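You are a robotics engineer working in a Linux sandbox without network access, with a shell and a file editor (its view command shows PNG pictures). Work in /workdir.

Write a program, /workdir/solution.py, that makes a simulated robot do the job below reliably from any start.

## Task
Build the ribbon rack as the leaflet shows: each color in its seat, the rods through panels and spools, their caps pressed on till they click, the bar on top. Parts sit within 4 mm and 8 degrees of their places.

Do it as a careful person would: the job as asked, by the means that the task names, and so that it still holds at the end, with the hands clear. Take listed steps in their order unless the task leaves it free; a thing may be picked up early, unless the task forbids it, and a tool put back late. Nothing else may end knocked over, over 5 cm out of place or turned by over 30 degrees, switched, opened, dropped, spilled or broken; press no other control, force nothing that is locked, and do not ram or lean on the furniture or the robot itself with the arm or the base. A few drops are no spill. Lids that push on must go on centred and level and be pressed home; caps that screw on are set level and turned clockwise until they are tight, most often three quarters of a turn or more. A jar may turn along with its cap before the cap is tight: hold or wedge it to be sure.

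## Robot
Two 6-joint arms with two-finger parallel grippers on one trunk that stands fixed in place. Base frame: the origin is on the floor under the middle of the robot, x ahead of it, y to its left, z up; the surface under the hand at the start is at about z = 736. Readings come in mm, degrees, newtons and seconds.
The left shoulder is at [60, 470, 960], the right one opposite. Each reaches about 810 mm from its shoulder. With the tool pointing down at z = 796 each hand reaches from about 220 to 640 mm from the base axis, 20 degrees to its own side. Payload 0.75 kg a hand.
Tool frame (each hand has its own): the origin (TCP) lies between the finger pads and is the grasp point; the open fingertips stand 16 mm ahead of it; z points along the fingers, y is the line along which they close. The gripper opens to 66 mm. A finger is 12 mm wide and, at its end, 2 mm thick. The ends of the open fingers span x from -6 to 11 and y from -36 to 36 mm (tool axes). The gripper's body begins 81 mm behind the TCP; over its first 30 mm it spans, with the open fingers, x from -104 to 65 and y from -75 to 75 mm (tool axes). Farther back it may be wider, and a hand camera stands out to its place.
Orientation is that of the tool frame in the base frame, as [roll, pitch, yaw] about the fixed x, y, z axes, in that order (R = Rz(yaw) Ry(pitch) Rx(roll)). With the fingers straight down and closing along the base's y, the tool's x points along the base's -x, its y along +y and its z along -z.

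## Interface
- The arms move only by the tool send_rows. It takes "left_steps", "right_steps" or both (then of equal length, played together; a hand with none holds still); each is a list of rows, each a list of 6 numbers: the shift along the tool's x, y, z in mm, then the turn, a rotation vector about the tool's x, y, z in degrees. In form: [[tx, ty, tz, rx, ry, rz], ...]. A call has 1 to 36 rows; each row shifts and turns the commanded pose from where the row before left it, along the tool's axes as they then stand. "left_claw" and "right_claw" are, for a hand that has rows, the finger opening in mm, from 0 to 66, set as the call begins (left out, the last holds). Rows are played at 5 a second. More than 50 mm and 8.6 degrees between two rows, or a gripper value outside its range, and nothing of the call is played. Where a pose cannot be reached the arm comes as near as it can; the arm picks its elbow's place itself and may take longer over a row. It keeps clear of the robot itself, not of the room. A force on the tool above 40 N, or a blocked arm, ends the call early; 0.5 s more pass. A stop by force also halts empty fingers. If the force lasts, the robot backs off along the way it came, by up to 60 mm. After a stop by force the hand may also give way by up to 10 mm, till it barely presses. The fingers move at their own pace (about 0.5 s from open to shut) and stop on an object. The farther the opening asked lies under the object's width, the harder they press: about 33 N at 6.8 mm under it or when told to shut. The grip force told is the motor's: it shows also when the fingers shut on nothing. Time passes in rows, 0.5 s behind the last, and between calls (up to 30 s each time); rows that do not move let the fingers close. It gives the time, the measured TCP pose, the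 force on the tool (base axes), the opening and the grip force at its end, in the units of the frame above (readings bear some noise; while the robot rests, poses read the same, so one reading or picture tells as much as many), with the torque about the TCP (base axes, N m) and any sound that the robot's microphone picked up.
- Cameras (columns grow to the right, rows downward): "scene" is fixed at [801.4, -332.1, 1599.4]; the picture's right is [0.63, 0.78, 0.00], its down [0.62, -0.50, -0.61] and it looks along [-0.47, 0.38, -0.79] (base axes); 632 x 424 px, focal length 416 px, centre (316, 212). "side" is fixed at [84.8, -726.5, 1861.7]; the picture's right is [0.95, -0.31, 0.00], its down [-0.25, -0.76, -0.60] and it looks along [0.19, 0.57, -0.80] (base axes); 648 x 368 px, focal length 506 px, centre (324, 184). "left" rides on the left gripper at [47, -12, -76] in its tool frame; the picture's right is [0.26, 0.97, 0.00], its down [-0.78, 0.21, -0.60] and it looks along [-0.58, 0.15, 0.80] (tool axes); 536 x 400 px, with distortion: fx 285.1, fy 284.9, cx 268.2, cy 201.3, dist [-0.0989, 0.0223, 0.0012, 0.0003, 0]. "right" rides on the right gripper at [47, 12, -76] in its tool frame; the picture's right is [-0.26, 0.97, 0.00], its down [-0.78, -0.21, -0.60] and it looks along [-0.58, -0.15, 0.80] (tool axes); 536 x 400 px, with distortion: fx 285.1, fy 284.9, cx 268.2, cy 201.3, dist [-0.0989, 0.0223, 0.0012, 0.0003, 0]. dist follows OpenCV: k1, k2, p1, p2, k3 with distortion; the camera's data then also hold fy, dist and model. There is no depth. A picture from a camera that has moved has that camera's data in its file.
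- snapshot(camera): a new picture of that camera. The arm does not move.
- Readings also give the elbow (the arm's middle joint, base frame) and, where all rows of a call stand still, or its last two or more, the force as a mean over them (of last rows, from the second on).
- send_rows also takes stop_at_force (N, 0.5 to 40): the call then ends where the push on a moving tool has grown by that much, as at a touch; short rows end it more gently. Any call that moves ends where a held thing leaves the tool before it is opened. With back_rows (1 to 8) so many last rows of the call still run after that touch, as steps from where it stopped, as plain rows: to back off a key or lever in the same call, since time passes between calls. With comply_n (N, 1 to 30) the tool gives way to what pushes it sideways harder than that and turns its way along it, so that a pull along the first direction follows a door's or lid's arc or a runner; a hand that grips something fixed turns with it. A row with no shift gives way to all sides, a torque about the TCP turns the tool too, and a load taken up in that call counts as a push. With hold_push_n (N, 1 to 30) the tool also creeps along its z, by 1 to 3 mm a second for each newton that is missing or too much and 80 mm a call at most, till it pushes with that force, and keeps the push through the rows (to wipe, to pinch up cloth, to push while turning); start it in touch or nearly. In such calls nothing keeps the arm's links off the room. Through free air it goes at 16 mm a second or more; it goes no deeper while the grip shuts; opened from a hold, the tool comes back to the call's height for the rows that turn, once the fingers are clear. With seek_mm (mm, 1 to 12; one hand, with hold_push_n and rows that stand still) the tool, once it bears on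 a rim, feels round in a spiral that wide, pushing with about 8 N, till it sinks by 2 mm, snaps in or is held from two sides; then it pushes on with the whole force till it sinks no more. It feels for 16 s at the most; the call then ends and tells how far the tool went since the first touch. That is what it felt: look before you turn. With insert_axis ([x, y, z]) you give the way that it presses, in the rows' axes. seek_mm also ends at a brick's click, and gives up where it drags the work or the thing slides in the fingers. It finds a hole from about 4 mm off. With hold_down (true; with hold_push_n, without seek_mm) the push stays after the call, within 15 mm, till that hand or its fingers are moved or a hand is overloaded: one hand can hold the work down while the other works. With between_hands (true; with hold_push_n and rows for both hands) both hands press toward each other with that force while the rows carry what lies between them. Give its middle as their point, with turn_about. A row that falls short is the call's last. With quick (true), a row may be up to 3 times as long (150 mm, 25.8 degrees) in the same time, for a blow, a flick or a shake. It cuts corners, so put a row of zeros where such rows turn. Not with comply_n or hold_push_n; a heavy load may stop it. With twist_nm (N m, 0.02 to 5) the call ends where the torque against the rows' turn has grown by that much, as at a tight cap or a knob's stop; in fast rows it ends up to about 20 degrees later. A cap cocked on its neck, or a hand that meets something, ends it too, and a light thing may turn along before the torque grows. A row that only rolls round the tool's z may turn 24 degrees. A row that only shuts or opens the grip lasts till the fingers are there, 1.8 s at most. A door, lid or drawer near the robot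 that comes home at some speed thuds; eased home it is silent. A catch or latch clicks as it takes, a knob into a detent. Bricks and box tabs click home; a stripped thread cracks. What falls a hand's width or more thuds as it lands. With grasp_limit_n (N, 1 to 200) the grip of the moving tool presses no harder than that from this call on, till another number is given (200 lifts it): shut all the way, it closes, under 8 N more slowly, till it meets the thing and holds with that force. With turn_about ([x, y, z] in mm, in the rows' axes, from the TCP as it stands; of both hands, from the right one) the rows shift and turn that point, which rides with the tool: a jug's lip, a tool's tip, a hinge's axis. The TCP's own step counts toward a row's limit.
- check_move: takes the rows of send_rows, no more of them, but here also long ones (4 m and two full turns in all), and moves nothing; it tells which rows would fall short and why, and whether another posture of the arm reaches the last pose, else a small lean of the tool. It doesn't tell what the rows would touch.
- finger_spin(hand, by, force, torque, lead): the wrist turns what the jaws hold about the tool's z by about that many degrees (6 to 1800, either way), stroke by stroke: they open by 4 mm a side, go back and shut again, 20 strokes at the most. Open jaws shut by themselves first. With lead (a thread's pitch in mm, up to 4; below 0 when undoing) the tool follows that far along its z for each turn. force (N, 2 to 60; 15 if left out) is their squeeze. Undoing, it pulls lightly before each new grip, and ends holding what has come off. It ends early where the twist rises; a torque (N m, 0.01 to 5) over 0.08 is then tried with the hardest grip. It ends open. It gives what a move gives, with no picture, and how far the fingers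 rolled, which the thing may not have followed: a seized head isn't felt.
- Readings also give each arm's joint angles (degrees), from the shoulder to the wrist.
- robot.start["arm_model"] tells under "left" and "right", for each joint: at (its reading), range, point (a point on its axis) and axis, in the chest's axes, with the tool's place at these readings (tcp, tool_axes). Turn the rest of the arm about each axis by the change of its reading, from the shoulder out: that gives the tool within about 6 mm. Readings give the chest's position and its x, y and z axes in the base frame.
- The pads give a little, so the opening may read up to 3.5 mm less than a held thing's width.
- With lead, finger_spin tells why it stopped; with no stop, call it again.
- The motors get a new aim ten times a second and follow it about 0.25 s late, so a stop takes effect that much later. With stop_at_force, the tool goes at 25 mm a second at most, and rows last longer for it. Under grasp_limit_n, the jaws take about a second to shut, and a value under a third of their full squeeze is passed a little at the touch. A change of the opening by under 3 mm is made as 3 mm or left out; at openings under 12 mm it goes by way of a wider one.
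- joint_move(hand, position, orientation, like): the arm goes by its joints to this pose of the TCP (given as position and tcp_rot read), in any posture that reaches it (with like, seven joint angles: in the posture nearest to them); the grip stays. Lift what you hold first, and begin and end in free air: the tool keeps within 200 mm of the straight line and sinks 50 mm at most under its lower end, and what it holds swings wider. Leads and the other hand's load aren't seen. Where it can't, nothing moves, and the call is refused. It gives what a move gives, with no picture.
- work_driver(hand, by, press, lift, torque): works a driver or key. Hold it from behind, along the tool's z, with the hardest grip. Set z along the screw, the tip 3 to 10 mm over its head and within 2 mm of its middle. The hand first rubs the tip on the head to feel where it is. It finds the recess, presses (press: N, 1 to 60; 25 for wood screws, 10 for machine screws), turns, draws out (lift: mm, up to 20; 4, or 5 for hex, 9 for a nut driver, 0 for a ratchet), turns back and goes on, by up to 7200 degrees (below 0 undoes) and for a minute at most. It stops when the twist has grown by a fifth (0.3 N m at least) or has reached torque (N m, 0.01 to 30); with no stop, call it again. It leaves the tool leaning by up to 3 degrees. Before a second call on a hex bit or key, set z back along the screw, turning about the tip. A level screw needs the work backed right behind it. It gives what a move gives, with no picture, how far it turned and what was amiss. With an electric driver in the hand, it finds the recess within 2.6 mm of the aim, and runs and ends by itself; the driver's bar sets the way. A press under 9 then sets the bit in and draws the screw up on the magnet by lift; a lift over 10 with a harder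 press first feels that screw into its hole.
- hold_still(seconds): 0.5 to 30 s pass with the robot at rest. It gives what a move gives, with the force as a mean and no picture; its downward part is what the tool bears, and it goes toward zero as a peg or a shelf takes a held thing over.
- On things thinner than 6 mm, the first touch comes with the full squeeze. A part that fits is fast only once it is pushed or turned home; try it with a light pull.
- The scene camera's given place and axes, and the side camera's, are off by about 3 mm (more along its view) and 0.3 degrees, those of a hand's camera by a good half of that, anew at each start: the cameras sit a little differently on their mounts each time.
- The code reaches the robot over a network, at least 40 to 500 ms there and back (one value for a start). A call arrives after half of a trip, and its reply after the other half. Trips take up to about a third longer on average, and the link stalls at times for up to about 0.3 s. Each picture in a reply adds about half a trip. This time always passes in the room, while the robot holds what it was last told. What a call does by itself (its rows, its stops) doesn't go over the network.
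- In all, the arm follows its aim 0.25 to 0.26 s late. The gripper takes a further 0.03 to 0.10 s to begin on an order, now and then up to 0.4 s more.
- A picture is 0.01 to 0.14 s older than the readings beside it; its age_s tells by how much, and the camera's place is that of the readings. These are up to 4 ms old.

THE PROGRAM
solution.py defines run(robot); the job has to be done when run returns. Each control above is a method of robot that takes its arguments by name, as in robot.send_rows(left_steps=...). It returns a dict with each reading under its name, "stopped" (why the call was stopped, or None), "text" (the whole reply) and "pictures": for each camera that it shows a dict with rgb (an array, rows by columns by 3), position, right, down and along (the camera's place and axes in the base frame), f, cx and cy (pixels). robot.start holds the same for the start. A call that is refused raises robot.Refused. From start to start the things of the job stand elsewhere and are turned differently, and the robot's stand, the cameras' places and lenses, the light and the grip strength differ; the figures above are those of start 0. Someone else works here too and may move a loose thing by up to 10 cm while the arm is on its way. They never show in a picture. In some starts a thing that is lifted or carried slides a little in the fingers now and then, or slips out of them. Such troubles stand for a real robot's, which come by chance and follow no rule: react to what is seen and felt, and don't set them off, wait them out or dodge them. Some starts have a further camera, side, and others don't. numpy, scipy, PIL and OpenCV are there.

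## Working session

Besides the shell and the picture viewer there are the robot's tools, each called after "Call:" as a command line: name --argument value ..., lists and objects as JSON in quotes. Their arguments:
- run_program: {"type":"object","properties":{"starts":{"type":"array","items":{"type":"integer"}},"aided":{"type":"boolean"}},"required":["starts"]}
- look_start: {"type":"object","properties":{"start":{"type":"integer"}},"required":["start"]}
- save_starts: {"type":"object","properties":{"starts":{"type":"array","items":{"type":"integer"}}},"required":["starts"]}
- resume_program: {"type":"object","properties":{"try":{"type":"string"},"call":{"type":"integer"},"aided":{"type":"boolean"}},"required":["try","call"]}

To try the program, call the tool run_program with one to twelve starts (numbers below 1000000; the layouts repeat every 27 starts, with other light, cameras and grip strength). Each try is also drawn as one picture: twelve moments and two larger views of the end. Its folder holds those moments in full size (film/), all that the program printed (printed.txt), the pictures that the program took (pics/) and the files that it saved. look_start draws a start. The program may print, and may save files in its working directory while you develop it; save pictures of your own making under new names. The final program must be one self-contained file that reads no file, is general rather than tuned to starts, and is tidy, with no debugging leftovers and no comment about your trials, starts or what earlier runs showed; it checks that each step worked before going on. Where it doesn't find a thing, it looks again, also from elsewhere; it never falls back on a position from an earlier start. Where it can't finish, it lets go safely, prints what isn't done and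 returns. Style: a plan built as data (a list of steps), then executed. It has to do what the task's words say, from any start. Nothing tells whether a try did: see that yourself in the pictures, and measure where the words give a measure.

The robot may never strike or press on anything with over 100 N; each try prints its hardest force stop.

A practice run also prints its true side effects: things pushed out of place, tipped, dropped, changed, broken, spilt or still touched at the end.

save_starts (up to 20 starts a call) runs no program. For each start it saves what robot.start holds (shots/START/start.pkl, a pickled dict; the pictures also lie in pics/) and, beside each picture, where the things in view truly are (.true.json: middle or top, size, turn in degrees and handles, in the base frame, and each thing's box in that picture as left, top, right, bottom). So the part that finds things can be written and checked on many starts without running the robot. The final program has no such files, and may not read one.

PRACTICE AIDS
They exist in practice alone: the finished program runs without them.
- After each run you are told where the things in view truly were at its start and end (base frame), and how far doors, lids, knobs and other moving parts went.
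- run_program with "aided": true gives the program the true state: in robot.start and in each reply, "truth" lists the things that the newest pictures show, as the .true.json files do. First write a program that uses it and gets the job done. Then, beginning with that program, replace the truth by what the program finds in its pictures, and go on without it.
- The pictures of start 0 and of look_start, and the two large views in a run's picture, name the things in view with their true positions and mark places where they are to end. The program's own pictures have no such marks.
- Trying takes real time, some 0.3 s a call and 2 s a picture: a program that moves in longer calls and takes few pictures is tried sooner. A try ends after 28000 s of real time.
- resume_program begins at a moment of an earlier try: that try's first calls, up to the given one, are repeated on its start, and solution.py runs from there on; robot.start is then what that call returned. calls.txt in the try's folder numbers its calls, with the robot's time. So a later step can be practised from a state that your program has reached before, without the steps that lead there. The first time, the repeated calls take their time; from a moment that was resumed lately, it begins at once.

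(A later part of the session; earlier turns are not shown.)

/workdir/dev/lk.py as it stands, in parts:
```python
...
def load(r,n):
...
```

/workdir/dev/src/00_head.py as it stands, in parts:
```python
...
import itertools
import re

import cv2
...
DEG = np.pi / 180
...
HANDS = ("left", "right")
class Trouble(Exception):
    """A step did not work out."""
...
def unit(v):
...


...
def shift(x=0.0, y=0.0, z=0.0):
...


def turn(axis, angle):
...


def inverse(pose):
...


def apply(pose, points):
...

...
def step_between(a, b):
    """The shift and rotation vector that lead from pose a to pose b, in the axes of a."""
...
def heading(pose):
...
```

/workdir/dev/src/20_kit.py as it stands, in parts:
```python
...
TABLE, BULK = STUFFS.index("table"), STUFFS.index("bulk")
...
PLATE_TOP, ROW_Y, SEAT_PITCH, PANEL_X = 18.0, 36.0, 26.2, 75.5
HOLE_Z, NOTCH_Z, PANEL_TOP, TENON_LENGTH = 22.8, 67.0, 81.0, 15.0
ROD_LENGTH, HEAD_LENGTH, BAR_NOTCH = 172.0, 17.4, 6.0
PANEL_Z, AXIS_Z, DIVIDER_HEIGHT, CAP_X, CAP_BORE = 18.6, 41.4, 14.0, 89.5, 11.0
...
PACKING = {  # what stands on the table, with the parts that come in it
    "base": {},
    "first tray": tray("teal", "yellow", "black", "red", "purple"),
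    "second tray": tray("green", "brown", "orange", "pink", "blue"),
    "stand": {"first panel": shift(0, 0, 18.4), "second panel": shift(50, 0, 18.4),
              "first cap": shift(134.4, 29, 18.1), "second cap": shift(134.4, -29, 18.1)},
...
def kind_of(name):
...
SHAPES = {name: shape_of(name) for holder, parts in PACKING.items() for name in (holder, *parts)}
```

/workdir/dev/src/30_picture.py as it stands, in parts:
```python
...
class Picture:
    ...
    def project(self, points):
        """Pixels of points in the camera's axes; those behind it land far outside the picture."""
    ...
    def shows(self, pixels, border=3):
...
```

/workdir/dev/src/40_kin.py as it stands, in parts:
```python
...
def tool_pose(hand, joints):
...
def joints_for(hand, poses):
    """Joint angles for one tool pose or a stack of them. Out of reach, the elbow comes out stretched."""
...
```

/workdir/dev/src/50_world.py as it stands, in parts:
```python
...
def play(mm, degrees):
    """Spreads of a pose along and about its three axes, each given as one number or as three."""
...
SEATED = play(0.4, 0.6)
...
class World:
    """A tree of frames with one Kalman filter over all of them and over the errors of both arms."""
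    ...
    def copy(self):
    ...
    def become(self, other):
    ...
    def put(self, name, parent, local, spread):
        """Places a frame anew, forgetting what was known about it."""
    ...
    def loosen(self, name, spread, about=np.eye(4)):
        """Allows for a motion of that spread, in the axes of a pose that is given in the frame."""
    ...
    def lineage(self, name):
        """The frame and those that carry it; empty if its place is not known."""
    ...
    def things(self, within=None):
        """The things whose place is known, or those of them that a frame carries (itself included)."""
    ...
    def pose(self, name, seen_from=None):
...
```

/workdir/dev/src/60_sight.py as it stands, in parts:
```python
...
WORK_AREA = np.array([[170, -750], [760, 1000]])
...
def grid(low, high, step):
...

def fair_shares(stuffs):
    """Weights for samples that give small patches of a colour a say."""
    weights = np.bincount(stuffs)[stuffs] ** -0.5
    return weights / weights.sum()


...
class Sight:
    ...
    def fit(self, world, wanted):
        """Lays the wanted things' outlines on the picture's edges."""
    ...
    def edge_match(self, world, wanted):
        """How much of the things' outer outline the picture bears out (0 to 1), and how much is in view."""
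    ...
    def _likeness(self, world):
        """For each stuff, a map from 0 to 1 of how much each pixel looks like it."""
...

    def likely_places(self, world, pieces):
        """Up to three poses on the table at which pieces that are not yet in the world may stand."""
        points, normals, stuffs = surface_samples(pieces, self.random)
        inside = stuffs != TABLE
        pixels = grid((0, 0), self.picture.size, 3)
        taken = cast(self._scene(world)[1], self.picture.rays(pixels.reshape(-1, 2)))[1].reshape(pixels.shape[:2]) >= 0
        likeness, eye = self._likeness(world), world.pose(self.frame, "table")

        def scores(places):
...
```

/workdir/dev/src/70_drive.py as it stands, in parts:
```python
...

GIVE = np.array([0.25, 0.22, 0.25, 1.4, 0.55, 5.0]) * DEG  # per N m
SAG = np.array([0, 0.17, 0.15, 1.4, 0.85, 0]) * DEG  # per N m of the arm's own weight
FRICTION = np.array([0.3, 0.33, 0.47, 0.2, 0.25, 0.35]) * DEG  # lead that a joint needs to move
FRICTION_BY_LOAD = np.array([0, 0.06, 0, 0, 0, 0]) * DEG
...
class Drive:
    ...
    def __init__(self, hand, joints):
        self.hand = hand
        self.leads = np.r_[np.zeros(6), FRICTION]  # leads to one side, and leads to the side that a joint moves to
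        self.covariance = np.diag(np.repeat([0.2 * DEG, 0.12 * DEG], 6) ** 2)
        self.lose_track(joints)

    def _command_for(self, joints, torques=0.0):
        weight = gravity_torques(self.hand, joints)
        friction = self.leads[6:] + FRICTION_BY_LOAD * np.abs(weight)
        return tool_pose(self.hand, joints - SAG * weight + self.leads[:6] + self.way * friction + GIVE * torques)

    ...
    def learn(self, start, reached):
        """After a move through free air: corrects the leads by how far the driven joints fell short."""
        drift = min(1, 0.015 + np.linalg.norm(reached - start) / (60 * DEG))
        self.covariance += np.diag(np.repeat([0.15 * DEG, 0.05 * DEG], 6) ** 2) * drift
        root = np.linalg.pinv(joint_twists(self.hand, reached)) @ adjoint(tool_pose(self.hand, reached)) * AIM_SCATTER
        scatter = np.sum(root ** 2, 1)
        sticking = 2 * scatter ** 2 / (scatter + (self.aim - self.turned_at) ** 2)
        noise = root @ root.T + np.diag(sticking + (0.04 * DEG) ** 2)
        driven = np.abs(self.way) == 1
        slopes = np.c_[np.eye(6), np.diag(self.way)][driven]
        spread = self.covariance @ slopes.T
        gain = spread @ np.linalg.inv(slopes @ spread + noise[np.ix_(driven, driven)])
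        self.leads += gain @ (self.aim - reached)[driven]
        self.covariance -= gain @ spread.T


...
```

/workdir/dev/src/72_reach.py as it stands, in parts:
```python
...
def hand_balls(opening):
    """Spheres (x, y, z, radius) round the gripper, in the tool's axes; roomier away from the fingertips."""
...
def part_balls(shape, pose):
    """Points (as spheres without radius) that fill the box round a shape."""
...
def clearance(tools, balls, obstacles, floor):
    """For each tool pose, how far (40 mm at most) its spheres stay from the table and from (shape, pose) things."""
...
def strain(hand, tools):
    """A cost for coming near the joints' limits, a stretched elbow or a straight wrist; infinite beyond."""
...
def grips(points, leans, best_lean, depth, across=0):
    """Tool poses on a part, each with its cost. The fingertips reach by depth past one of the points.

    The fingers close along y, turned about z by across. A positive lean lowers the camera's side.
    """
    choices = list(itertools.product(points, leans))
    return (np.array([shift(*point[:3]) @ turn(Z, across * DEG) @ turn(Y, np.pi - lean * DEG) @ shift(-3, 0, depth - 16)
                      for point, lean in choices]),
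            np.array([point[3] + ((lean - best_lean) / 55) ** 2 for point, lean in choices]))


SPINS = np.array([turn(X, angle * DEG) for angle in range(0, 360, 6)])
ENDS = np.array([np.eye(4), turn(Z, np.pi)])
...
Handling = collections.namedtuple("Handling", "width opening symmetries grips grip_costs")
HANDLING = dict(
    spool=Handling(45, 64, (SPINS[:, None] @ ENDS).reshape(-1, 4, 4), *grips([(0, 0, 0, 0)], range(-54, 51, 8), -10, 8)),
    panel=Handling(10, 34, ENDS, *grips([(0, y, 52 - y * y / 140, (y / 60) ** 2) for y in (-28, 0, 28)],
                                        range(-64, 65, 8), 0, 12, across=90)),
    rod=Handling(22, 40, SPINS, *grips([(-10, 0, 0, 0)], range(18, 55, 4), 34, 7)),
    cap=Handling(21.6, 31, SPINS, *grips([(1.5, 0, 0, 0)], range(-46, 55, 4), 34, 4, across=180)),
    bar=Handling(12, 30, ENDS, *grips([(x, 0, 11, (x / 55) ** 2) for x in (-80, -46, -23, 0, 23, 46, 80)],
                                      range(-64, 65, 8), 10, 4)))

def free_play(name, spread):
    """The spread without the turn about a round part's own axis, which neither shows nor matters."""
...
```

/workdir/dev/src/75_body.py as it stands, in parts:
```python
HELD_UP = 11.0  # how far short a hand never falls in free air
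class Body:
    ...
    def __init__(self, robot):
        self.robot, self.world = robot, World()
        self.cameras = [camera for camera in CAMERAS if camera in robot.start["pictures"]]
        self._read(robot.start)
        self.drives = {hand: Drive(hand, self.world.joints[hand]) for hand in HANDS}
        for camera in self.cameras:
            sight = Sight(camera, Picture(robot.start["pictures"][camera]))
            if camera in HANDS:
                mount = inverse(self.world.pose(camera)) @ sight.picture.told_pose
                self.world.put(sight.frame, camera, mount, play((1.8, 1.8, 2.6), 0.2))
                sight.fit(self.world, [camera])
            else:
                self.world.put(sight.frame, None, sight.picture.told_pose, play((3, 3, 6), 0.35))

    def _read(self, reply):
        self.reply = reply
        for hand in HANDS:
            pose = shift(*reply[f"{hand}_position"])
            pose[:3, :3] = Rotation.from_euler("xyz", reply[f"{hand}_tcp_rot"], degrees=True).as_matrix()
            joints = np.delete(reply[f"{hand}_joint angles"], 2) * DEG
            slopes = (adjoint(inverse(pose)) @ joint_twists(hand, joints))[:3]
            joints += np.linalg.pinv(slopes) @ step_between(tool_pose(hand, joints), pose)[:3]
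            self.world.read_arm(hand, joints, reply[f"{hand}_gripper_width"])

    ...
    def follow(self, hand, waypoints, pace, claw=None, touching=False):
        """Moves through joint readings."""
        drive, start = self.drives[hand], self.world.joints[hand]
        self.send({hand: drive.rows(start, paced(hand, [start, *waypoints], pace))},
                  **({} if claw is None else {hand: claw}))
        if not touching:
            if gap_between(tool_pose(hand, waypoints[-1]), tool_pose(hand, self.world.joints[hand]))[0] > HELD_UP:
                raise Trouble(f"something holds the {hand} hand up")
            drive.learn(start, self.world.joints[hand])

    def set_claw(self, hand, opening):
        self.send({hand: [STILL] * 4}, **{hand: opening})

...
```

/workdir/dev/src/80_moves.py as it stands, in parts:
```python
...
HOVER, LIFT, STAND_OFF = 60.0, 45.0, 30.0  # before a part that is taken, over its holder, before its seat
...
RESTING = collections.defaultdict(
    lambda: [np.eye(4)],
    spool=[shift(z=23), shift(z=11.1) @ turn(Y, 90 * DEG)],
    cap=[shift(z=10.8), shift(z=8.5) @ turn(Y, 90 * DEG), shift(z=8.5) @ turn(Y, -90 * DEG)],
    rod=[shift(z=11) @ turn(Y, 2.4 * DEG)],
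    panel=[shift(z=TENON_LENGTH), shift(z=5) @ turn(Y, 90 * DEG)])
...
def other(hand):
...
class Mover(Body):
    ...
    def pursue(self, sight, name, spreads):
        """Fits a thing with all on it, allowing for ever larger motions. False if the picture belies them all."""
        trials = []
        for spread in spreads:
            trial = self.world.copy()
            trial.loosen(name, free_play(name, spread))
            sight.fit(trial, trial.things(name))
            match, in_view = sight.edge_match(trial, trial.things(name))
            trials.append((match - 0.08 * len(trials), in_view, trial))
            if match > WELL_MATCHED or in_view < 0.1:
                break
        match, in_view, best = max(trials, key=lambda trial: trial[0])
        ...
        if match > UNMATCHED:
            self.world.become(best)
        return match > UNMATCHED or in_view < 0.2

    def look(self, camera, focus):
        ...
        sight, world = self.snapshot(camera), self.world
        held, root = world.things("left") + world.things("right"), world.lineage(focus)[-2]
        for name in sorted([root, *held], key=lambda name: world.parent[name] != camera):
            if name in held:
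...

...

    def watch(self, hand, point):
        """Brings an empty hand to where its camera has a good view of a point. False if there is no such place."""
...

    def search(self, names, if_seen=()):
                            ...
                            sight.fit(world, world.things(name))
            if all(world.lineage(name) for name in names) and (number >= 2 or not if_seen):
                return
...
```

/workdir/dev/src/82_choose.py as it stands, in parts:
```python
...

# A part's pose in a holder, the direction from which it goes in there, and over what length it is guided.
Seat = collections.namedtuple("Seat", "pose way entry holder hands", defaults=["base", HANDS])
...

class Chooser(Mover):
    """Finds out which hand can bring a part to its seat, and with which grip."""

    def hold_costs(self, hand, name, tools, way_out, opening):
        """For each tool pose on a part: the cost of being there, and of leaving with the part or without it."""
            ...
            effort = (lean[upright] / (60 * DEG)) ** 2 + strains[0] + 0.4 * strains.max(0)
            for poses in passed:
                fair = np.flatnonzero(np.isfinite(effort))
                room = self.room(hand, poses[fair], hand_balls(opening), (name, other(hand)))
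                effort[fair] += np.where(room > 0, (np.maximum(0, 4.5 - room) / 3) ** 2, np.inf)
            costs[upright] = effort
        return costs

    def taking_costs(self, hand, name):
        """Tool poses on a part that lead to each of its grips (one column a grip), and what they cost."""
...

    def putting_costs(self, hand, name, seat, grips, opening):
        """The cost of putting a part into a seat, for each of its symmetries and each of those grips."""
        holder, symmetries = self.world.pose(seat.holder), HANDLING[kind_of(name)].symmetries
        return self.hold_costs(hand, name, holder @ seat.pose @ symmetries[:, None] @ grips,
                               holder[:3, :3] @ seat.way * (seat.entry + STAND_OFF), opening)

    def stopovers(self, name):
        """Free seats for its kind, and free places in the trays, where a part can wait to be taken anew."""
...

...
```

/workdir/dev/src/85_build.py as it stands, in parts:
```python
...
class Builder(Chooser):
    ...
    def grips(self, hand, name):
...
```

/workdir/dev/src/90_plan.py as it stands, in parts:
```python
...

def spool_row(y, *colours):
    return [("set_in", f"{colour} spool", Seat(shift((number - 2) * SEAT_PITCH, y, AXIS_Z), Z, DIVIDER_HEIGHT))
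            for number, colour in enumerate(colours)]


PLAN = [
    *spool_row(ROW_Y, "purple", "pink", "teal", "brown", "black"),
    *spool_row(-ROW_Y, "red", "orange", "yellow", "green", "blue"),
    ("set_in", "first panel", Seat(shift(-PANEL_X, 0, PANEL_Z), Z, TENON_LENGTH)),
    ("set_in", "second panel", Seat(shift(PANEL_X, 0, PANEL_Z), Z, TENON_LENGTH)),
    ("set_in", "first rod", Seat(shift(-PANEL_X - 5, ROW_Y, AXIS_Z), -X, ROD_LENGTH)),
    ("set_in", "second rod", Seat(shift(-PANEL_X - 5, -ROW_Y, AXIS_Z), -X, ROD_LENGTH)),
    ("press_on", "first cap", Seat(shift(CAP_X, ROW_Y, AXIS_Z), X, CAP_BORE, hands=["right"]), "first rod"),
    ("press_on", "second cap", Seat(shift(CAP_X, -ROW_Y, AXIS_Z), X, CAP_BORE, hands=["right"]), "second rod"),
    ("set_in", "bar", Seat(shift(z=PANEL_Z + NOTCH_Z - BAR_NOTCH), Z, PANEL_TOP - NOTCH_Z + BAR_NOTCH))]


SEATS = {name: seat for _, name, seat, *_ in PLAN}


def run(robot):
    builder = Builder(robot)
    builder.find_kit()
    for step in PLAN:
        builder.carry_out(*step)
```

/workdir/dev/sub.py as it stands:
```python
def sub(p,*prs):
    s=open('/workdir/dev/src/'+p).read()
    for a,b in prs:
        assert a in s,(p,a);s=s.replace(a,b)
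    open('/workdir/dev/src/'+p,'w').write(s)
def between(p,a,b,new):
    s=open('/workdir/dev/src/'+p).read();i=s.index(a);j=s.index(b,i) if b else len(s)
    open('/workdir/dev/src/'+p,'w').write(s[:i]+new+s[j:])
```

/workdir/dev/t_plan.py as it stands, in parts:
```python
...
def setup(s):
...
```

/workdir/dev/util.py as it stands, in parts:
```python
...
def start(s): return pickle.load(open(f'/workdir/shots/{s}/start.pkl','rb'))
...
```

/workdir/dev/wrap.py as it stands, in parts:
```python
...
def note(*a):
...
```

View /workdir/v/a.png

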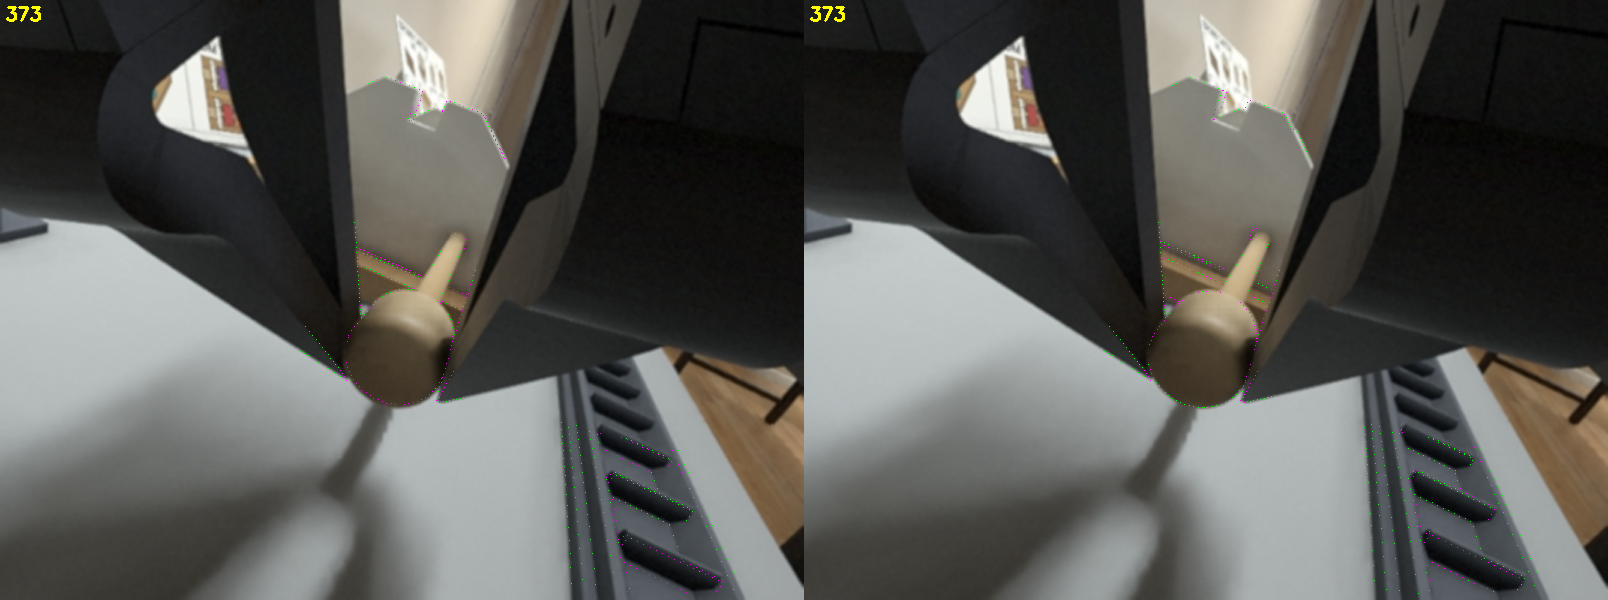

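```bash
cd /workdir/dev; export OMP_NUM_THREADS=1 OPENBLAS_NUM_THREADS=1; python - <<'E'
import pickle,glob,numpy as np
np.set_printoptions(precision=2,suppress=True,linewidth=200)
L=np.array([pickle.load(open(f,'rb'))[3][h]['leads'] for f in glob.glob('/workdir/runs/021_start*/ck*.pkl') for h in('left','right')])*180/np.pi
print(L.min(0),L.mean(0),L.max(0),L.std(0),sep='\n')
E
cat t_plan.py
```

```text
[-0.27 -0.21 -0.23 -0.26 -0.26 -0.22  0.13  0.25  0.28 -0.01 -0.03  0.14]
[-0.01 -0.04 -0.04 -0.   -0.02  0.02  0.28  0.34  0.43  0.12  0.1   0.3 ]
[0.18 0.24 0.22 0.23 0.25 0.29 0.39 0.47 0.6  0.26 0.23 0.47]
[0.07 0.08 0.09 0.09 0.09 0.09 0.05 0.03 0.06 0.04 0.05 0.07]
from lib import *
def setup(s):
    for k in (0,27,54,81):
        try:
            w,S=start_world(start(s+k));true_world(s+k,w)
        except Exception: continue
        if len(w.things())==22 or s>26: break
    b=Builder.__new__(Builder);b.world=w;b.take=lambda *a:0
    if w.pose('base')[1,0]>0: w.hand_over('base','table',turn(Z,np.pi))
    return b,w
if __name__=='__main__':
 import lib;lib.note=lambda *a:0
 for s in map(int,sys.argv[1:]):
    b,w=setup(s)
    out=[];t=time.time()
    for n in SEATS:
        if not w.lineage(n): out.append('?');continue
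        o=''
        for k in range(3):
            
            try: c=b.pick(n,SEATS[n])
            except Trouble: o+='XX';w.put(n,'base',SEATS[n].pose,SEATED);break
            o+='%s%.0f'%(c.hand[0],c.cost)+('' if c.seat is SEATS[n] else c.seat.holder[0].upper());w.put(n,c.seat.holder,c.seat.pose,SEATED)
            if c.seat is SEATS[n]: break
        out.append(('| ' if n[:5] in('first','bar') else '')+o)
    print('%2d'%s,w.pose('base')[:2,3].astype(int),int(heading(w.pose('base'))/DEG),' '.join(out),'%.0fs'%(time.time()-t))
```

```bash
cd /workdir/dev; export OMP_NUM_THREADS=1 OPENBLAS_NUM_THREADS=1; cat > /tmp/e.py <<'E'
from sub import *
sub('70_drive.py',("[0.25, 0.22, 0.25, 1.4, 0.55, 5.0]","[0.68, 0.25, 0.25, 1.1, 0.5, 3.0]"),("[0.3, 0.33, 0.47, 0.2, 0.25, 0.35]","[0.28, 0.34, 0.43, 0.13, 0.12, 0.3]"),
("self.leads = np.r_[np.zeros(6), FRICTION]  # leads to one side, and leads to the side that a joint moves to","self.leads = np.zeros(12)  # further leads: to one side, and to the side that a joint moves to"),
("np.repeat([0.2 * DEG, 0.12 * DEG], 6)","np.repeat([0.12 * DEG, 0.08 * DEG], 6)"),
("friction = self.leads[6:] + FRICTION_BY_LOAD * np.abs(weight)","friction = FRICTION + FRICTION_BY_LOAD * np.abs(weight) + self.leads[6:]"),
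("self.leads += gain @ (self.aim - reached)[driven]","self.leads = np.clip(self.leads + gain @ (self.aim - reached)[driven], -0.3 * DEG, 0.3 * DEG)"))
sub('72_reach.py',("""    return (np.array([shift(*point[:3]) @ turn(Z, across * DEG) @ turn(Y, np.pi - lean * DEG) @ shift(-3, 0, depth - 16)
                      for point, lean in choices]),""","""    return (np.array([shift(*point[:3]) @ turn(Z, across * DEG) @ turn(Y, np.pi - lean * DEG)
                      @ shift(-3, 0, depth - abs(lean) / 20 - 16) for point, lean in choices]),"""),
("range(18, 55, 4), 34, 7)","range(18, 55, 4), 34, 8.5)"),("range(-54, 51, 8), -10, 8)","range(-54, 51, 8), -10, 8.5)"),("range(-64, 65, 8), 10, 4)","range(-64, 65, 8), 10, 5)"))
sub('82_choose.py',("""            for poses in passed:
                fair = np.flatnonzero(np.isfinite(effort))
                room = self.room(hand, poses[fair], hand_balls(opening), (name, other(hand)))
                effort[fair] += np.where(room > 0, (np.maximum(0, 4.5 - room) / 3) ** 2, np.inf)
""","""            for poses, gap in [(tools, HANDLING[kind_of(name)].width - 3), *zip(passed, itertools.repeat(opening))]:
                fair = np.flatnonzero(np.isfinite(effort))
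                room = self.room(hand, poses[fair], hand_balls(gap), (name, other(hand)))
                effort[fair] += np.where(room > 0.5, (np.maximum(0, 4.5 - room) / 3) ** 2, np.inf)
"""))
sub('80_moves.py',("match - 0.08 * len(trials)","match - 0.18 * len(trials)"),("shift(z=10.8)","shift(z=11)"))
between('75_body.py','        if not touching:','    def set_claw','''        began, aimed, ended = (tool_pose(hand, joints)[:3, 3]
                               for joints in (start, waypoints[-1], self.world.joints[hand]))
        if not touching and np.linalg.norm(aimed - ended) > HELD_UP:
            raise Trouble(f"something holds the {hand} hand up")
        if not touching or (np.linalg.norm(aimed - began) > 30 and (aimed - ended) @ unit(aimed - began) < 2):
            drive.learn(start, self.world.joints[hand])

''')
sub('75_body.py',("self.robot, self.world = robot, World()","self.robot, self.world, self.clicks = robot, World(), 0"),
("        self.reply = reply\n",'''        self.reply = reply
        self.clicks += any(sound in str(reply.get("heard")) for sound in ("snap", "click"))
'''))
sub('00_head.py',("import re\n",""))
E
PYTHONPATH=. python /tmp/e.py; sed -i '1s/.*/import glob,sys,time,re/' lib.py; python - <<'E'
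from lib import *
for s in (0,2,5,6,7,11):
    w=World();vars(w).update(pickle.load(open('/workdir/runs/021_start%d/ck14.pkl'%s,'rb'))[2])
    print(s,*['%s %s %d'%(n,w.pose(n)[:2,3].astype(int),heading(w.pose(n))/DEG) for n in ('printer','stand','base','second tray') if w.lineage(n)])
E
python t_plan.py 0 1 3 4 8 9 10 12 13 14 & python t_plan.py 15 16 17 18 19 20 21 22 23 24 25 26 28 > /tmp/p2; wait; cat /tmp/p2
```

```text
0 printer [ 532 -450] 0 stand [ 454 -159] -70 base [414  67] -96 second tray [ 342 -211] -88
2 printer [ 606 -537] 3 stand [ 534 -185] -93 base [521 -28] -84 second tray [ 386 -245] -98
5 printer [ 660 -417] 8 stand [ 497 -120] -59 base [469  98] -76 second tray [ 343 -141] -79
6 printer [ 706 -326] 15 stand [563 -45] -77 base [467 132] -71 second tray [345 -45] -79
7 printer [ 668 -269] 12 stand [497  -1] -86 base [435 209] -85 second tray [329 -51] -74
11 printer [ 696 -398] 13 stand [ 491 -118] -64 base [499  64] -82 second tray [ 361 -141] -86
 0 [413  69] -98 l0 r2 l0 r1 l1 l0 r2 l0 r1 r0 | r3Bl0 r0 | l2 l2 | r1 r2 | r2 5s
 1 [467  47] -80 l0 r3Fl0 l2 r3 l1 l0 r1 l0 r1 r1 | r3Fl0 r1 | l2 l2 | r3 XX | l1 10s
 3 [381 440] -81 l0 l0 XX l0 l1 l0 l0 l2 l0 l0 | l3 l1 | l2 l2 | XX XX | l0 6s
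 4 [459  25] -63 l0 r3Bl0 l1 r3 l2 l0 r1 l0 r0 r0 | r5Sr2 r0 | l2 l2 | r2 r2 | l1 5s
 8 [428 153] -81 l0 r4Fl0 l0 l2 l0 l0 r4Fl0 l0 l1 r2 | XX r4 | l2 l2 | r2 r1 | r5Fl0 9s
 9 [464  89] -80 l0 r4Bl0 l1 l2 l1 l0 r4Bl0 l0 l1 r1 | r8Bl2 r2 | l2 l2 | r4 XX | l5 12s
10 [448  37] -85 l0 r2 l1 r1 l1 l0 r1 l0 r0 r0 | r8Bl5 r0 | l2 l2 | r1 r2 | l7 6s
12 [473  -7] -88 l1 r2 l1 r1 l4Br1 l0 r1 l1 r0 r0 | r15Fl0 r0 | l2 l2 | r1 r2 | r3 6s
13 [467  44] -71 l0 r4Bl0 l1 r3 l2 l0 r1 l0 r1 r1 | r10Sr7 r1 | l2 l2 | r2 r2 | l1 6s
14 [452 121] -86 l0 l0 l0 l0 l0 l0 l0 l0 l0 r1 | r3Sl0 r3Sl1 | l2 l2 | r3 XX | l0 9s
15 [470  35] -90 l0 r3 l2 l1 l2 l0 r1 l1 l0 r0 | r3Sl0 r0 | l2 l2 | r1 r1 | l1 5s
16 [465 114] -167 l1 r4Bl0 l2 l1 l0 l0 l1 l1 l0 r3Sl0 | r3Sl1 r3Sl0 | XX XX | r2 r9 | l2 10s
17 [454  90] -81 l0 r3Bl0 l1 l0 l1 l0 l1 l0 l0 r1 | r3Sl0 r1 | l2 l2 | r2 r2 | l1 5s
18 [458  93] -81 l0 l1 l0 l0 l1 l0 l0 l0 l0 r1 | r3Sl0 r1 | l2 l2 | r2 r2 | r4Sl0 6s
19 [520  26] -83 l1 r4Fl1 l1 l4 r4 l0 r2 l1 r1 r1 | r3Fl0 r1 | l1 l2 | r2 r1 | r4Fl1 7s
20 [424  30] -88 l0 r2 l1 r1 l1 l0 r1 l0 r0 r0 | r5Bl2 r0 | l1 l2 | r1 r2 | r2 4s
21 [509  64] -81 l0 r3Fl1 l1 l3 l2 l0 r3Fl0 l0 l1 r1 | r3Fl0 r2 | l1 l2 | r3 XX | l1 11s
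22 [438  82] -82 l0 r3Fl0 l0 l2 l1 l0 r2 l0 l1 r1 | r4Fl0 r1 | l2 l2 | r2 r1 | l1 6s
23 [427 -42] -86 l1 r1 l1 r0 l3Br0 l0 r0 l1 r0 r0 | r3 r0 | l1 l2 | r2 r2 | l6 7s
24 [487 132] -93 l0 l2 l1 l0 l1 l0 l1 l0 l0 r2 | r3Sl0 r3Sl1 | l1 l2 | r2 r8 | l0 7s
25 [440  20] -99 l0 r1 l1 r1 l1 l0 r1 l0 r0 r0 | r4Bl2 r0 | l1 l2 | r1 r2 | r2 4s
26 [485 -38] -80 l1 r1 l2 r1 l3Fr1 l0 r0 l1 r0 r0 | r4Sl1 r0 | l1 l2 | r2 r2 | l8Sr1 7s
28 [472 460] -80 l0 l0 l0 l0 l0 l0 l0 l0 l0 l0 | l0 l0 | l2 l2 | XX XX | l0 3s
```

```bash
cd /workdir/dev; export OMP_NUM_THREADS=1 OPENBLAS_NUM_THREADS=1; python - <<'E'
from t_plan import *
for s in (1,9,14,21,24,16,3,28,8,10,12,13):
    b,w=setup(s)
    print(s,*['%s %s %d'%(n,w.pose(n)[:2,3].astype(int),heading(w.pose(n))/DEG) for n in ('stand','base','second tray','first tray','cradle','bar') if w.lineage(n)],int(w.pose('table')[2,3]))
    n='second cap' if s not in(8,10,12,13) else 'first panel';H=HANDLING[kind_of(n)]
    for i in ((11,18) if 'cap' in n else (25,)):
        T=w.pose(n)@H.grips[i];print('    ',n,T[:2,3].astype(int),int(np.arccos(-T[2,2])/DEG),(joints_for('right',T)/DEG).round(),(joints_for('right',T@turn(Z,np.pi))/DEG).round())
st=start(0);print([(j['range']) for j in st['arm_model']['right']['joints']] if 'joints' in st['arm_model']['right'] else st['arm_model']['right'])
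E
```

```text
1 stand [ 538 -121] -58 base [467  47] -80 second tray [ 396 -222] -93 first tray [274 166] -70 cradle [388 416] -68 bar [587 130] -95 750
     second cap [ 584 -249] 1 [ 24.  57.  52.  -2.  71. -98.] [24. 57. 52. -2. 71. 82.]
     second cap [ 587 -255] 26 [  14.   66.   36.   25.   86. -112.] [14. 66. 36. 25. 86. 68.]
9 stand [ 502 -164] -47 base [464  89] -80 second tray [ 385 -180] -78 first tray [281 284] -85 cradle [517 409] -117 bar [613  45] 94 748
     second cap [ 572 -281] 1 [  21.   51.   64.   -2.   65. -111.] [21. 51. 64. -2. 65. 69.]
     second cap [ 576 -286] 26 [  12.   65.   39.   22.   90. -124.] [12. 65. 39. 22. 90. 56.]
14 stand [514 -84] -57 base [452 121] -86 second tray [305 -16] -73 first tray [316 348] -85 cradle [426 429] -60 bar [576 145] -77 733
     second cap [ 562 -210] 1 [ 28.  58.  54.  -2.  69. -94.] [28. 58. 54. -2. 69. 86.]
     second cap [ 566 -216] 26 [  18.   65.   43.   25.   81. -111.] [18. 65. 43. 25. 81. 69.]
21 stand [ 538 -107] -59 base [509  64] -81 second tray [ 412 -177] -82 first tray [284 123] -81 cradle [520 445] -85 bar [386 274] -117 743
     second cap [ 579 -236] 1 [ 25.  58.  51.  -2.  71. -94.] [25. 58. 51. -2. 71. 86.]
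     second cap [ 582 -242] 26 [  15.   65.   40.   25.   83. -110.] [15. 65. 40. 25. 83. 70.]
24 stand [493 -45] -59 base [487 132] -93 second tray [377 -48] -76 first tray [274 288] -88 cradle [553 487] -64 bar [371 385] 86 735
     second cap [ 534 -175] 1 [ 33.  56.  57.  -2.  68. -87.] [33. 56. 57. -2. 68. 93.]
     second cap [ 537 -180] 26 [  22.   59.   54.   27.   73. -107.] [22. 59. 54. 27. 73. 73.]
16 stand [ 510 -128] -58 base [465 114] -167 second tray [ 356 -114] -66 first tray [256 284] -78 cradle [479 455] -77 bar [592 156] -78 745
     second cap [ 555 -256] 1 [ 24.  50.  66.  -2.  64. -97.] [24. 50. 66. -2. 64. 83.]
     second cap [ 559 -262] 26 [  14.   57.   55.   25.   77. -116.] [14. 57. 55. 25. 77. 64.]
3 stand [534  62] -107 base [381 440] -81 second tray [326  45] -93 first tray [245 379] -78 cradle [509 550] -86 bar [498 232] -85 733
     second cap [467 -55] 1 [ 46.  65.  39.  -1.  78. -27.] [ 46.  65.  39.  -1.  78. 153.]
     second cap [465 -61] 26 [ 40.  47.  80.  25.  34. -51.] [ 40.  47.  80.  25.  34. 129.]
28 stand [543 290] -58 base [472 460] -80 second tray [400 189] -93 first tray [279 579] -70 cradle [393 829] -68 bar [592 542] -95 740
     second cap [589 162] 1 [ 51.  78.  11.  -2.  91. -71.] [ 51.  78.  11.  -2.  91. 109.]
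     second cap [592 157] 26 [ 44.  79.  11.  26.  84. -80.] [ 44.  79.  11.  26.  84. 100.]
8 stand [452 -77] -80 base [428 153] -81 second tray [ 308 -206] -80 first tray [283 221] -89 cradle [534 416] -84 bar [590 -48] 97 737
     first panel [455 -76] 0 [45. 51. 56. -0. 73. 35.] [  45.   51.   56.   -0.   73. -145.]
10 stand [ 524 -219] -80 base [448  37] -85 second tray [ 377 -220] -76 first tray [317 136] -82 cradle [465 349] -66 bar [637  30] 93 736
     first panel [ 527 -219] 0 [28. 45. 68. -0. 67. 18.] [  28.   45.   68.   -0.   67. -162.]
12 stand [ 526 -164] -86 base [473  -7] -88 second tray [ 363 -268] -74 first tray [279 224] -73 cradle [427 354] -46 bar [614 -50] 94 732
     first panel [ 529 -164] 0 [33. 52. 55. -0. 73. 29.] [  33.   52.   55.   -0.   73. -151.]
13 stand [ 470 -183] -97 base [467  44] -71 second tray [ 311 -229] -78 first tray [293 268] -87 cradle [532 392] -109 bar [602  96] -84 750
     first panel [ 473 -183] 0 [35. 39. 78. -0. 64. 42.] [  35.   39.   78.   -0.   64. -138.]
{'at': [52.25, 17.88, 0.0, 75.67, 0.07, 87.93, 51.9], 'range': [[-175.0, 175.0], [-104.0, 70.0], [0.0, 0.0], [2.0, 178.0], [-175.0, 175.0], [-105.0, 126.0], [-175.0, 175.0]], 'point': [[60.0, -470.0, -48.1], [60.0, -470.0, 0.0], [60.0, -470.0, 0.0], [151.1, -352.3, 267.2], [273.3, -194.5, 254.8], [334.4, -115.6, 248.6], [332.6, -117.6, 143.9]], 'axis': [[0.0, 0.0, 1.0], [-0.7907, 0.6122, 0.0], [0.0, 0.0, 0.0], [-0.7907, 0.6122, 0.0], [0.611, 0.7892, -0.062], [-0.7907, 0.6122, 0.0012], [-0.0168, -0.0197, -0.9997]], 'slides': [False, False, False, False, False, False, False], 'tcp': [331.1, -119.5, 48.9], 'tool_axes': [[-0.9999, -0.0051, 0.0161], [-0.0054, 0.9998, -0.0196], [-0.016, -0.0197, -0.9997]]}
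```

```bash
cd /workdir/dev; export OMP_NUM_THREADS=1 OPENBLAS_NUM_THREADS=1; python - <<'E'
from t_plan import *
for s in (8,10,12,13,9):
    b,w=setup(s)
    for n in list(SEATS)[:10]: w.put(n,'base',SEATS[n].pose,SEATED)
    H=HANDLING['panel'];n='first panel'
    print(s,'take',[[round(float(b.taking_costs(h,k)[1].min()),1) for h in HANDS] for k in('first panel','second panel')])
    for p in [SEATS[n]]+b.stopovers(n):
        P=w.pose(p.holder)@p.pose
        print('   ',p.holder,P[:2,3].astype(int),[round(float(b.putting_costs(h,n,p,H.grips,H.opening).min()),1) for h in HANDS],end=';')
    print()
E
```

```text
8 take [[inf, 0.1], [inf, 0.0]]
    base [416 227] [0.0, inf];    base [439  78] [0.1, 2.2];    first tray [282 326] [0.0, inf];    first tray [283 274] [0.0, inf];    first tray [283 221] [0.1, inf];    first tray [283 169] [0.1, inf];    first tray [284 117] [0.1, inf];    second tray [ 291 -103] [inf, 0.1];    second tray [ 299 -154] [inf, 0.0];    second tray [ 308 -206] [inf, 0.0];    second tray [ 316 -258] [inf, 0.0];    second tray [ 325 -309] [inf, 0.0];
10 take [[inf, 0.0], [inf, 0.0]]
    base [441 112] [0.1, inf];    base [454 -38] [3.0, 0.1];    first tray [304 240] [0.1, inf];    first tray [310 188] [0.1, inf];    first tray [317 136] [0.1, inf];    second tray [ 352 -118] [inf, 0.0];    second tray [ 365 -169] [inf, 0.0];    second tray [ 377 -220] [inf, 0.0];    second tray [ 390 -271] [inf, 0.0];    second tray [ 402 -321] [inf, 0.0];
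12 take [[inf, 0.1], [inf, 0.0]]
    base [470  68] [0.2, inf];    base [475 -82] [inf, 0.1];    first tray [249 324] [0.1, inf];    first tray [264 274] [0.1, inf];    first tray [279 224] [0.1, inf];    first tray [295 174] [0.1, inf];    first tray [310 123] [0.1, 9.9];    second tray [ 336 -167] [inf, 0.0];    second tray [ 349 -217] [inf, 0.0];    second tray [ 363 -268] [inf, 0.0];    second tray [ 377 -318] [inf, 0.0];    second tray [ 391 -369] [inf, 0.0];
13 take [[inf, 0.1], [inf, 0.1]]
    base [442 115] [0.1, 3.8];    base [491 -27] [inf, 0.2];    first tray [288 373] [0.0, inf];    first tray [290 320] [0.0, inf];    first tray [293 268] [0.0, inf];    first tray [295 216] [0.1, inf];    first tray [297 163] [0.1, inf];    second tray [ 290 -127] [inf, 0.0];    second tray [ 300 -178] [inf, 0.0];    second tray [ 311 -229] [inf, 0.0];    second tray [ 321 -281] [inf, 0.0];    second tray [ 331 -332] [inf, 0.0];
9 take [[inf, 0.0], [inf, 0.1]]
    base [450 163] [0.1, inf];    base [477  14] [0.8, 0.5];    first tray [272 388] [0.0, inf];    first tray [276 336] [0.0, inf];    first tray [281 284] [0.0, inf];    first tray [285 231] [0.1, inf];    first tray [289 179] [0.1, inf];    second tray [364 -77] [inf, 0.0];    second tray [ 375 -129] [inf, 0.0];    second tray [ 385 -180] [inf, 0.0];    second tray [ 396 -231] [inf, 0.0];    second tray [ 407 -283] [inf, 0.0];
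```

```bash
cd /workdir/dev; export OMP_NUM_THREADS=1 OPENBLAS_NUM_THREADS=1; cat > /tmp/e.py <<'E'
from sub import *
sub('60_sight.py',("def fair_shares(","TABLE_SPOTS = np.insert(grid(*WORK_AREA, 10).reshape(-1, 2), 2, 0, axis=1)\n\n\ndef fair_shares("),
("    def likely_places(",'''    def bare_spots(self, world):
        """Which of TABLE_SPOTS look like the bare table."""
        pixels = self.picture.project(apply(world.pose("table", self.frame), TABLE_SPOTS))
        column, row = np.clip(pixels + 0.5, 0, self.picture.size - 1).astype(int).T
        return self.picture.shows(pixels) & (cv2.blur(self._likeness(world)[TABLE], (5, 5))[row, column] > 0.6)

    def likely_places('''))
sub('75_body.py',("        self._read(robot.start)\n","        self.bare = np.zeros(len(TABLE_SPOTS), bool)\n        self._read(robot.start)\n"))
sub('80_moves.py',('''            if all(world.lineage(name) for name in names) and''','''            self.bare |= np.any([sight.bare_spots(world) for sight in sights[-len(HANDS):]], 0)
            if all(world.lineage(name) for name in names) and'''),
("    def watch(",'''    def refit_tilt(self, sight, name):
        """Fits a held part anew, from many tilts about the line along which the fingers close."""
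        trials = []
        for angle in np.linspace(-12, 12, 21):
            trial = self.world.copy()
            trial.local[name] = shift(z=10) @ turn(Y, angle * DEG) @ shift(z=-10) @ trial.local[name]
            trial.loosen(name, free_play(name, play(0.7, 0.7)))
            sight.fit(trial, [name])
            trials.append((sight.edge_match(trial, [name])[0] - 0.004 * abs(angle), trial))
        note("   tilt", np.array([t[0] for t in trials]), step_between(self.world.local[name], max(trials, key=lambda trial: trial[0])[1].local[name]) / play(1, 1))
        self.world.become(max(trials, key=lambda trial: trial[0])[1])

    def jostle(self, name, mm):
        """Allows for a thing on the table having been pushed by about so much."""
        if name != "table":
            self.world.loosen(name, play((mm, mm, 0), (0, 0, 0.6 * mm)))

    def watch('''),
('''world.lineage(focus)[-2]
        for name in sorted([root, *held], key''','''["base", *world.lineage(focus)][-2]
        for name in sorted(dict.fromkeys([root, *held]), key'''))
between('82_choose.py',"# A part's pose in a holder","class Chooser",'''# A part's pose in a holder, the direction from which it goes in there, over what length it is guided, at which
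# distances from home its way in is checked, which hands may bring it, and a cost for resting there loosely.
Seat = collections.namedtuple("Seat", "pose way entry stages holder hands risk", defaults=[(-0.5,), "base", HANDS, 0])
# The tool's pose on the part before the fingers shut (aim) and after (grip), and the part's pose in the holder.
Transfer = collections.namedtuple("Transfer", "cost hand aim grip seat goal")
MOST_LEAN, STOPOVER_COST, LET_GO = 72 * DEG, 2.5, 10.0
BETWEEN_ROWS = [Seat(shift(x, 0, PLATE_TOP + TENON_LENGTH) @ turn(Z, 90 * DEG), Z, 45, (12, -1), risk=1.5)
                for x in (-25, 0, 25)]


''')
between('82_choose.py',"    def stopovers(",None,'''    def is_free(self, name, place, margin):
        """Whether a thing would stay so far from all others in that place, its holder apart."""
        world = self.world
        others = [(SHAPES[thing], world.pose(thing)) for thing in world.things() if thing not in (name, place.holder)]
        return clearance((world.pose(place.holder) @ place.pose)[None], part_balls(SHAPES[name], np.eye(4)), others, 0)[0] > margin

    def table_places(self, name, spots, headings, risk=0):
        """Places on the bare table where a thing fits."""
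        resting, (low, high) = RESTING[kind_of(name)][0], np.percentile(SHAPES[name].corners[:, :2], (0, 100), axis=0)
        for spot, angle in itertools.product(spots.reshape(-1, 2), headings):
            place = Seat(shift(*spot) @ turn(Z, angle * DEG) @ resting, Z, 20, (-1,), "table", risk=risk)
            local = apply(inverse(place.pose), TABLE_SPOTS)[:, :2]
            under = np.all((local > low - 10) & (local < high + 10), 1)
            if self.bare[under].mean() > 0.9 and self.is_free(name, place, 6):
                yield place

    def stopovers(self, name):
        """Free places where a part can wait to be taken anew."""
        kind = kind_of(name)
        places = [seat for part, seat in SEATS.items() if kind_of(part) == kind and part != name and seat.way[2]]
        places += [Seat(pose, Z, TENON_LENGTH, holder=holder) for holder, parts in PACKING.items()
                   for part, pose in parts.items() if kind_of(part) == kind]
        if kind == "panel":
            places += BETWEEN_ROWS
        if kind in ("cap", "bar"):
            places += self.table_places(name, grid((300, -120), (520, 150), 52), (-135, -90, -45), risk=3)
        return [place for place in places if self.is_free(name, place, 1)]

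    def choose(self, name, seat):
        """The best transfer of a part to a seat; or to a stopover, if no one grip serves well at both ends."""
        handling, holder = HANDLING[kind_of(name)], self.world.parent[name]
        if holder in HANDS:
            grips, grip_costs = self.world.pose(holder, name)[None], 0
            here = {holder: (grips[None], np.zeros((1, 1)))}
        else:
            grips, grip_costs = handling.grips, handling.grip_costs
            here = {hand: self.taking_costs(hand, name) for hand in HANDS}

        def transfer(hand, place, onward=0):
            (aims, taking), putting = here[hand], self.putting_costs(hand, name, place, grips)
            costs = taking.min(0) + putting.min(0) + grip_costs + onward
            best = costs.argmin()
            return Transfer(costs[best], hand, aims[taking[:, best].argmin(), best], grips[best], place,
                            place.pose @ handling.symmetries[putting[:, best].argmin()])

        def by_grip(place, opening=None):
            return np.array([self.putting_costs(hand, name, place, handling.grips, opening).min(0) for hand in HANDS])

        choices, finish = [transfer(hand, seat) for hand in here], by_grip(seat)
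        if min(choice.cost for choice in choices) > np.min(finish + handling.grip_costs) + STOPOVER_COST:
            places = self.stopovers(name)
            there = np.reshape([by_grip(place, handling.opening) for place in places], (-1, *finish.shape))
            tolls = STOPOVER_COST + np.array([place.risk for place in places])
            for _ in range(3):
                onward = np.min(there + handling.grip_costs + finish, (1, 2)) + tolls
                finish = np.minimum(finish, np.min(there + onward[:, None, None], 0, initial=np.inf))
            choices += [transfer(hand, place, cost) for place, cost in zip(places, onward) if np.isfinite(cost)
                        for hand in here if np.isfinite(here[hand][1].min())]
        return min(choices, key=lambda choice: choice.cost)

    def awkwardness(self, pose):
        """How hard it is for the hands to work at the two ends of a base that has that pose on the table."""
        base, cost = self.world.pose("table") @ pose, 0
        for name, seat in SEATS.items():
            if len(seat.hands) == 1:
                handling = HANDLING[kind_of(name)]
                tools = np.array([base @ shift(*distance * seat.way) @ seat.pose @ SPINS[[-4, 0, 4], None] @ handling.grips
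                                  for distance in (0, seat.entry + STAND_OFF)])
                cost += np.min(strain(seat.hands[0], tools).max(0) + handling.grip_costs)
        return cost


''')
sub('82_choose.py',('''    def putting_costs(self, hand, name, seat, grips, opening):''','''    def putting_costs(self, hand, name, seat, grips, opening=None):'''),
('''        holder, symmetries = self.world.pose(seat.holder), HANDLING[kind_of(name)].symmetries
        return self.hold_costs(hand, name, holder @ seat.pose @ symmetries[:, None] @ grips,
                               holder[:3, :3] @ seat.way * (seat.entry + STAND_OFF), opening)
''','''        holder, handling = self.world.pose(seat.holder), HANDLING[kind_of(name)]
        tools = holder @ seat.pose @ handling.symmetries[:, None] @ grips
        way_out = holder[:3, :3] @ seat.way * (seat.entry + STAND_OFF)
        return (self.hold_costs(hand, name, tools, way_out, opening or handling.width + LET_GO)
                + (0 if hand in seat.hands else np.inf))
'''))
sub('72_reach.py',("    bar=Handling(","    base=Handling(40.6, 54, ENDS, *grips([(0, y, PLATE_TOP + 7.3, 0) for y in (-ROW_Y, ROW_Y)], range(-6, 7, 6), 0, 4.5)),\n    bar=Handling("))
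between('90_plan.py',"def spool_row","def run(",'''def spool_row(y, *colours):
    return [("set_in", f"{colour} spool", Seat(shift((number - 2) * SEAT_PITCH, y, AXIS_Z), Z, DIVIDER_HEIGHT))
            for number, colour in enumerate(colours)]


def panel_seat(x):
    return Seat(shift(x, 0, PANEL_Z), Z, TENON_LENGTH, (9, -0.5))


def rod_seat(y):
    return Seat(shift(-PANEL_X - 5, y, AXIS_Z), -X, ROD_LENGTH, (155, 110, 65, 28, 8, -0.5), hands=["left"])


def cap_seat(y):
    return Seat(shift(CAP_X, y, AXIS_Z), X, CAP_BORE, (4,), hands=["right"])


PLAN = [
    ("make_handy", "base", None),
    *spool_row(ROW_Y, "purple", "pink", "teal", "brown", "black"),
    *spool_row(-ROW_Y, "red", "orange", "yellow", "green", "blue"),
    ("set_in", "first panel", panel_seat(-PANEL_X)),
    ("set_in", "second panel", panel_seat(PANEL_X)),
    ("set_in", "first rod", rod_seat(ROW_Y)),
    ("set_in", "second rod", rod_seat(-ROW_Y)),
    ("press_on", "first cap", cap_seat(ROW_Y), "first rod"),
    ("press_on", "second cap", cap_seat(-ROW_Y), "second rod"),
    ("set_in", "bar", Seat(shift(z=PANEL_Z + NOTCH_Z - BAR_NOTCH), Z, PANEL_TOP - NOTCH_Z + BAR_NOTCH, (8, -0.5)))]
SEATS = {name: seat for _, name, seat, *_ in PLAN if seat}


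''')
E
PYTHONPATH=. python /tmp/e.py; cat > t_aw.py <<'E'
from t_plan import *
for s in list(range(27))+[28]:
    b,w=setup(s);print(s,'%.1f'%b.awkwardness(w.local['base']),end=' | ')
for s in (3,16,28):
    b,w=setup(s);b.bare=TABLE_SPOTS[:,0]>215;t=time.time()
    P=list(b.table_places('base',grid((300,-120),(540,330),12),range(-120,-54,8)));print('\n',s,len(P),time.time()-t)
    A=[b.awkwardness(p.pose) for p in P];print(time.time()-t)
    for i in np.argsort(A)[[0,1,2,3,5,10,20,40,80]]: print(P[i].pose[:2,3],round(heading(P[i].pose)/DEG),'%.1f'%A[i],'%.1f'%min(b.putting_costs(h,'base',P[i],HANDLING['base'].grips).min()+b.taking_costs(h,'base')[1].min() for h in HANDS),end=';')
E
python t_aw.py
```

```text
0 0.7 | 1 0.8 | 2 0.8 | 3 inf | 4 1.0 | 5 0.8 | 6 inf | 7 3.0 | 8 0.8 | 9 0.7 | 10 0.7 | 11 0.7 | 12 0.8 | 13 0.9 | 14 0.8 | 15 0.8 | 16 inf | 17 0.8 | 18 0.8 | 19 0.8 | 20 0.7 | 21 0.8 | 22 0.8 | 23 0.8 | 24 0.9 | 25 0.7 | 26 0.8 | 28 inf | 
 3 46 11.164719343185425
11.195587158203125Traceback (most recent call last):
  File "/workdir/dev/t_aw.py", line 8, in <module>
    for i in np.argsort(A)[[0,1,2,3,5,10,20,40,80]]: print(P[i].pose[:2,3],round(heading(P[i].pose)/DEG),'%.1f'%A[i],'%.1f'%min(b.putting_costs(h,'base',P[i],HANDLING['base'].grips).min()+b.taking_costs(h,'base')[1].min() for h in HANDS),end=';')
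             ~~~~~~~~~~~~~^^^^^^^^^^^^^^^^^^^^^^^^^
IndexError: index 80 is out of bounds for axis 0 with size 46
```

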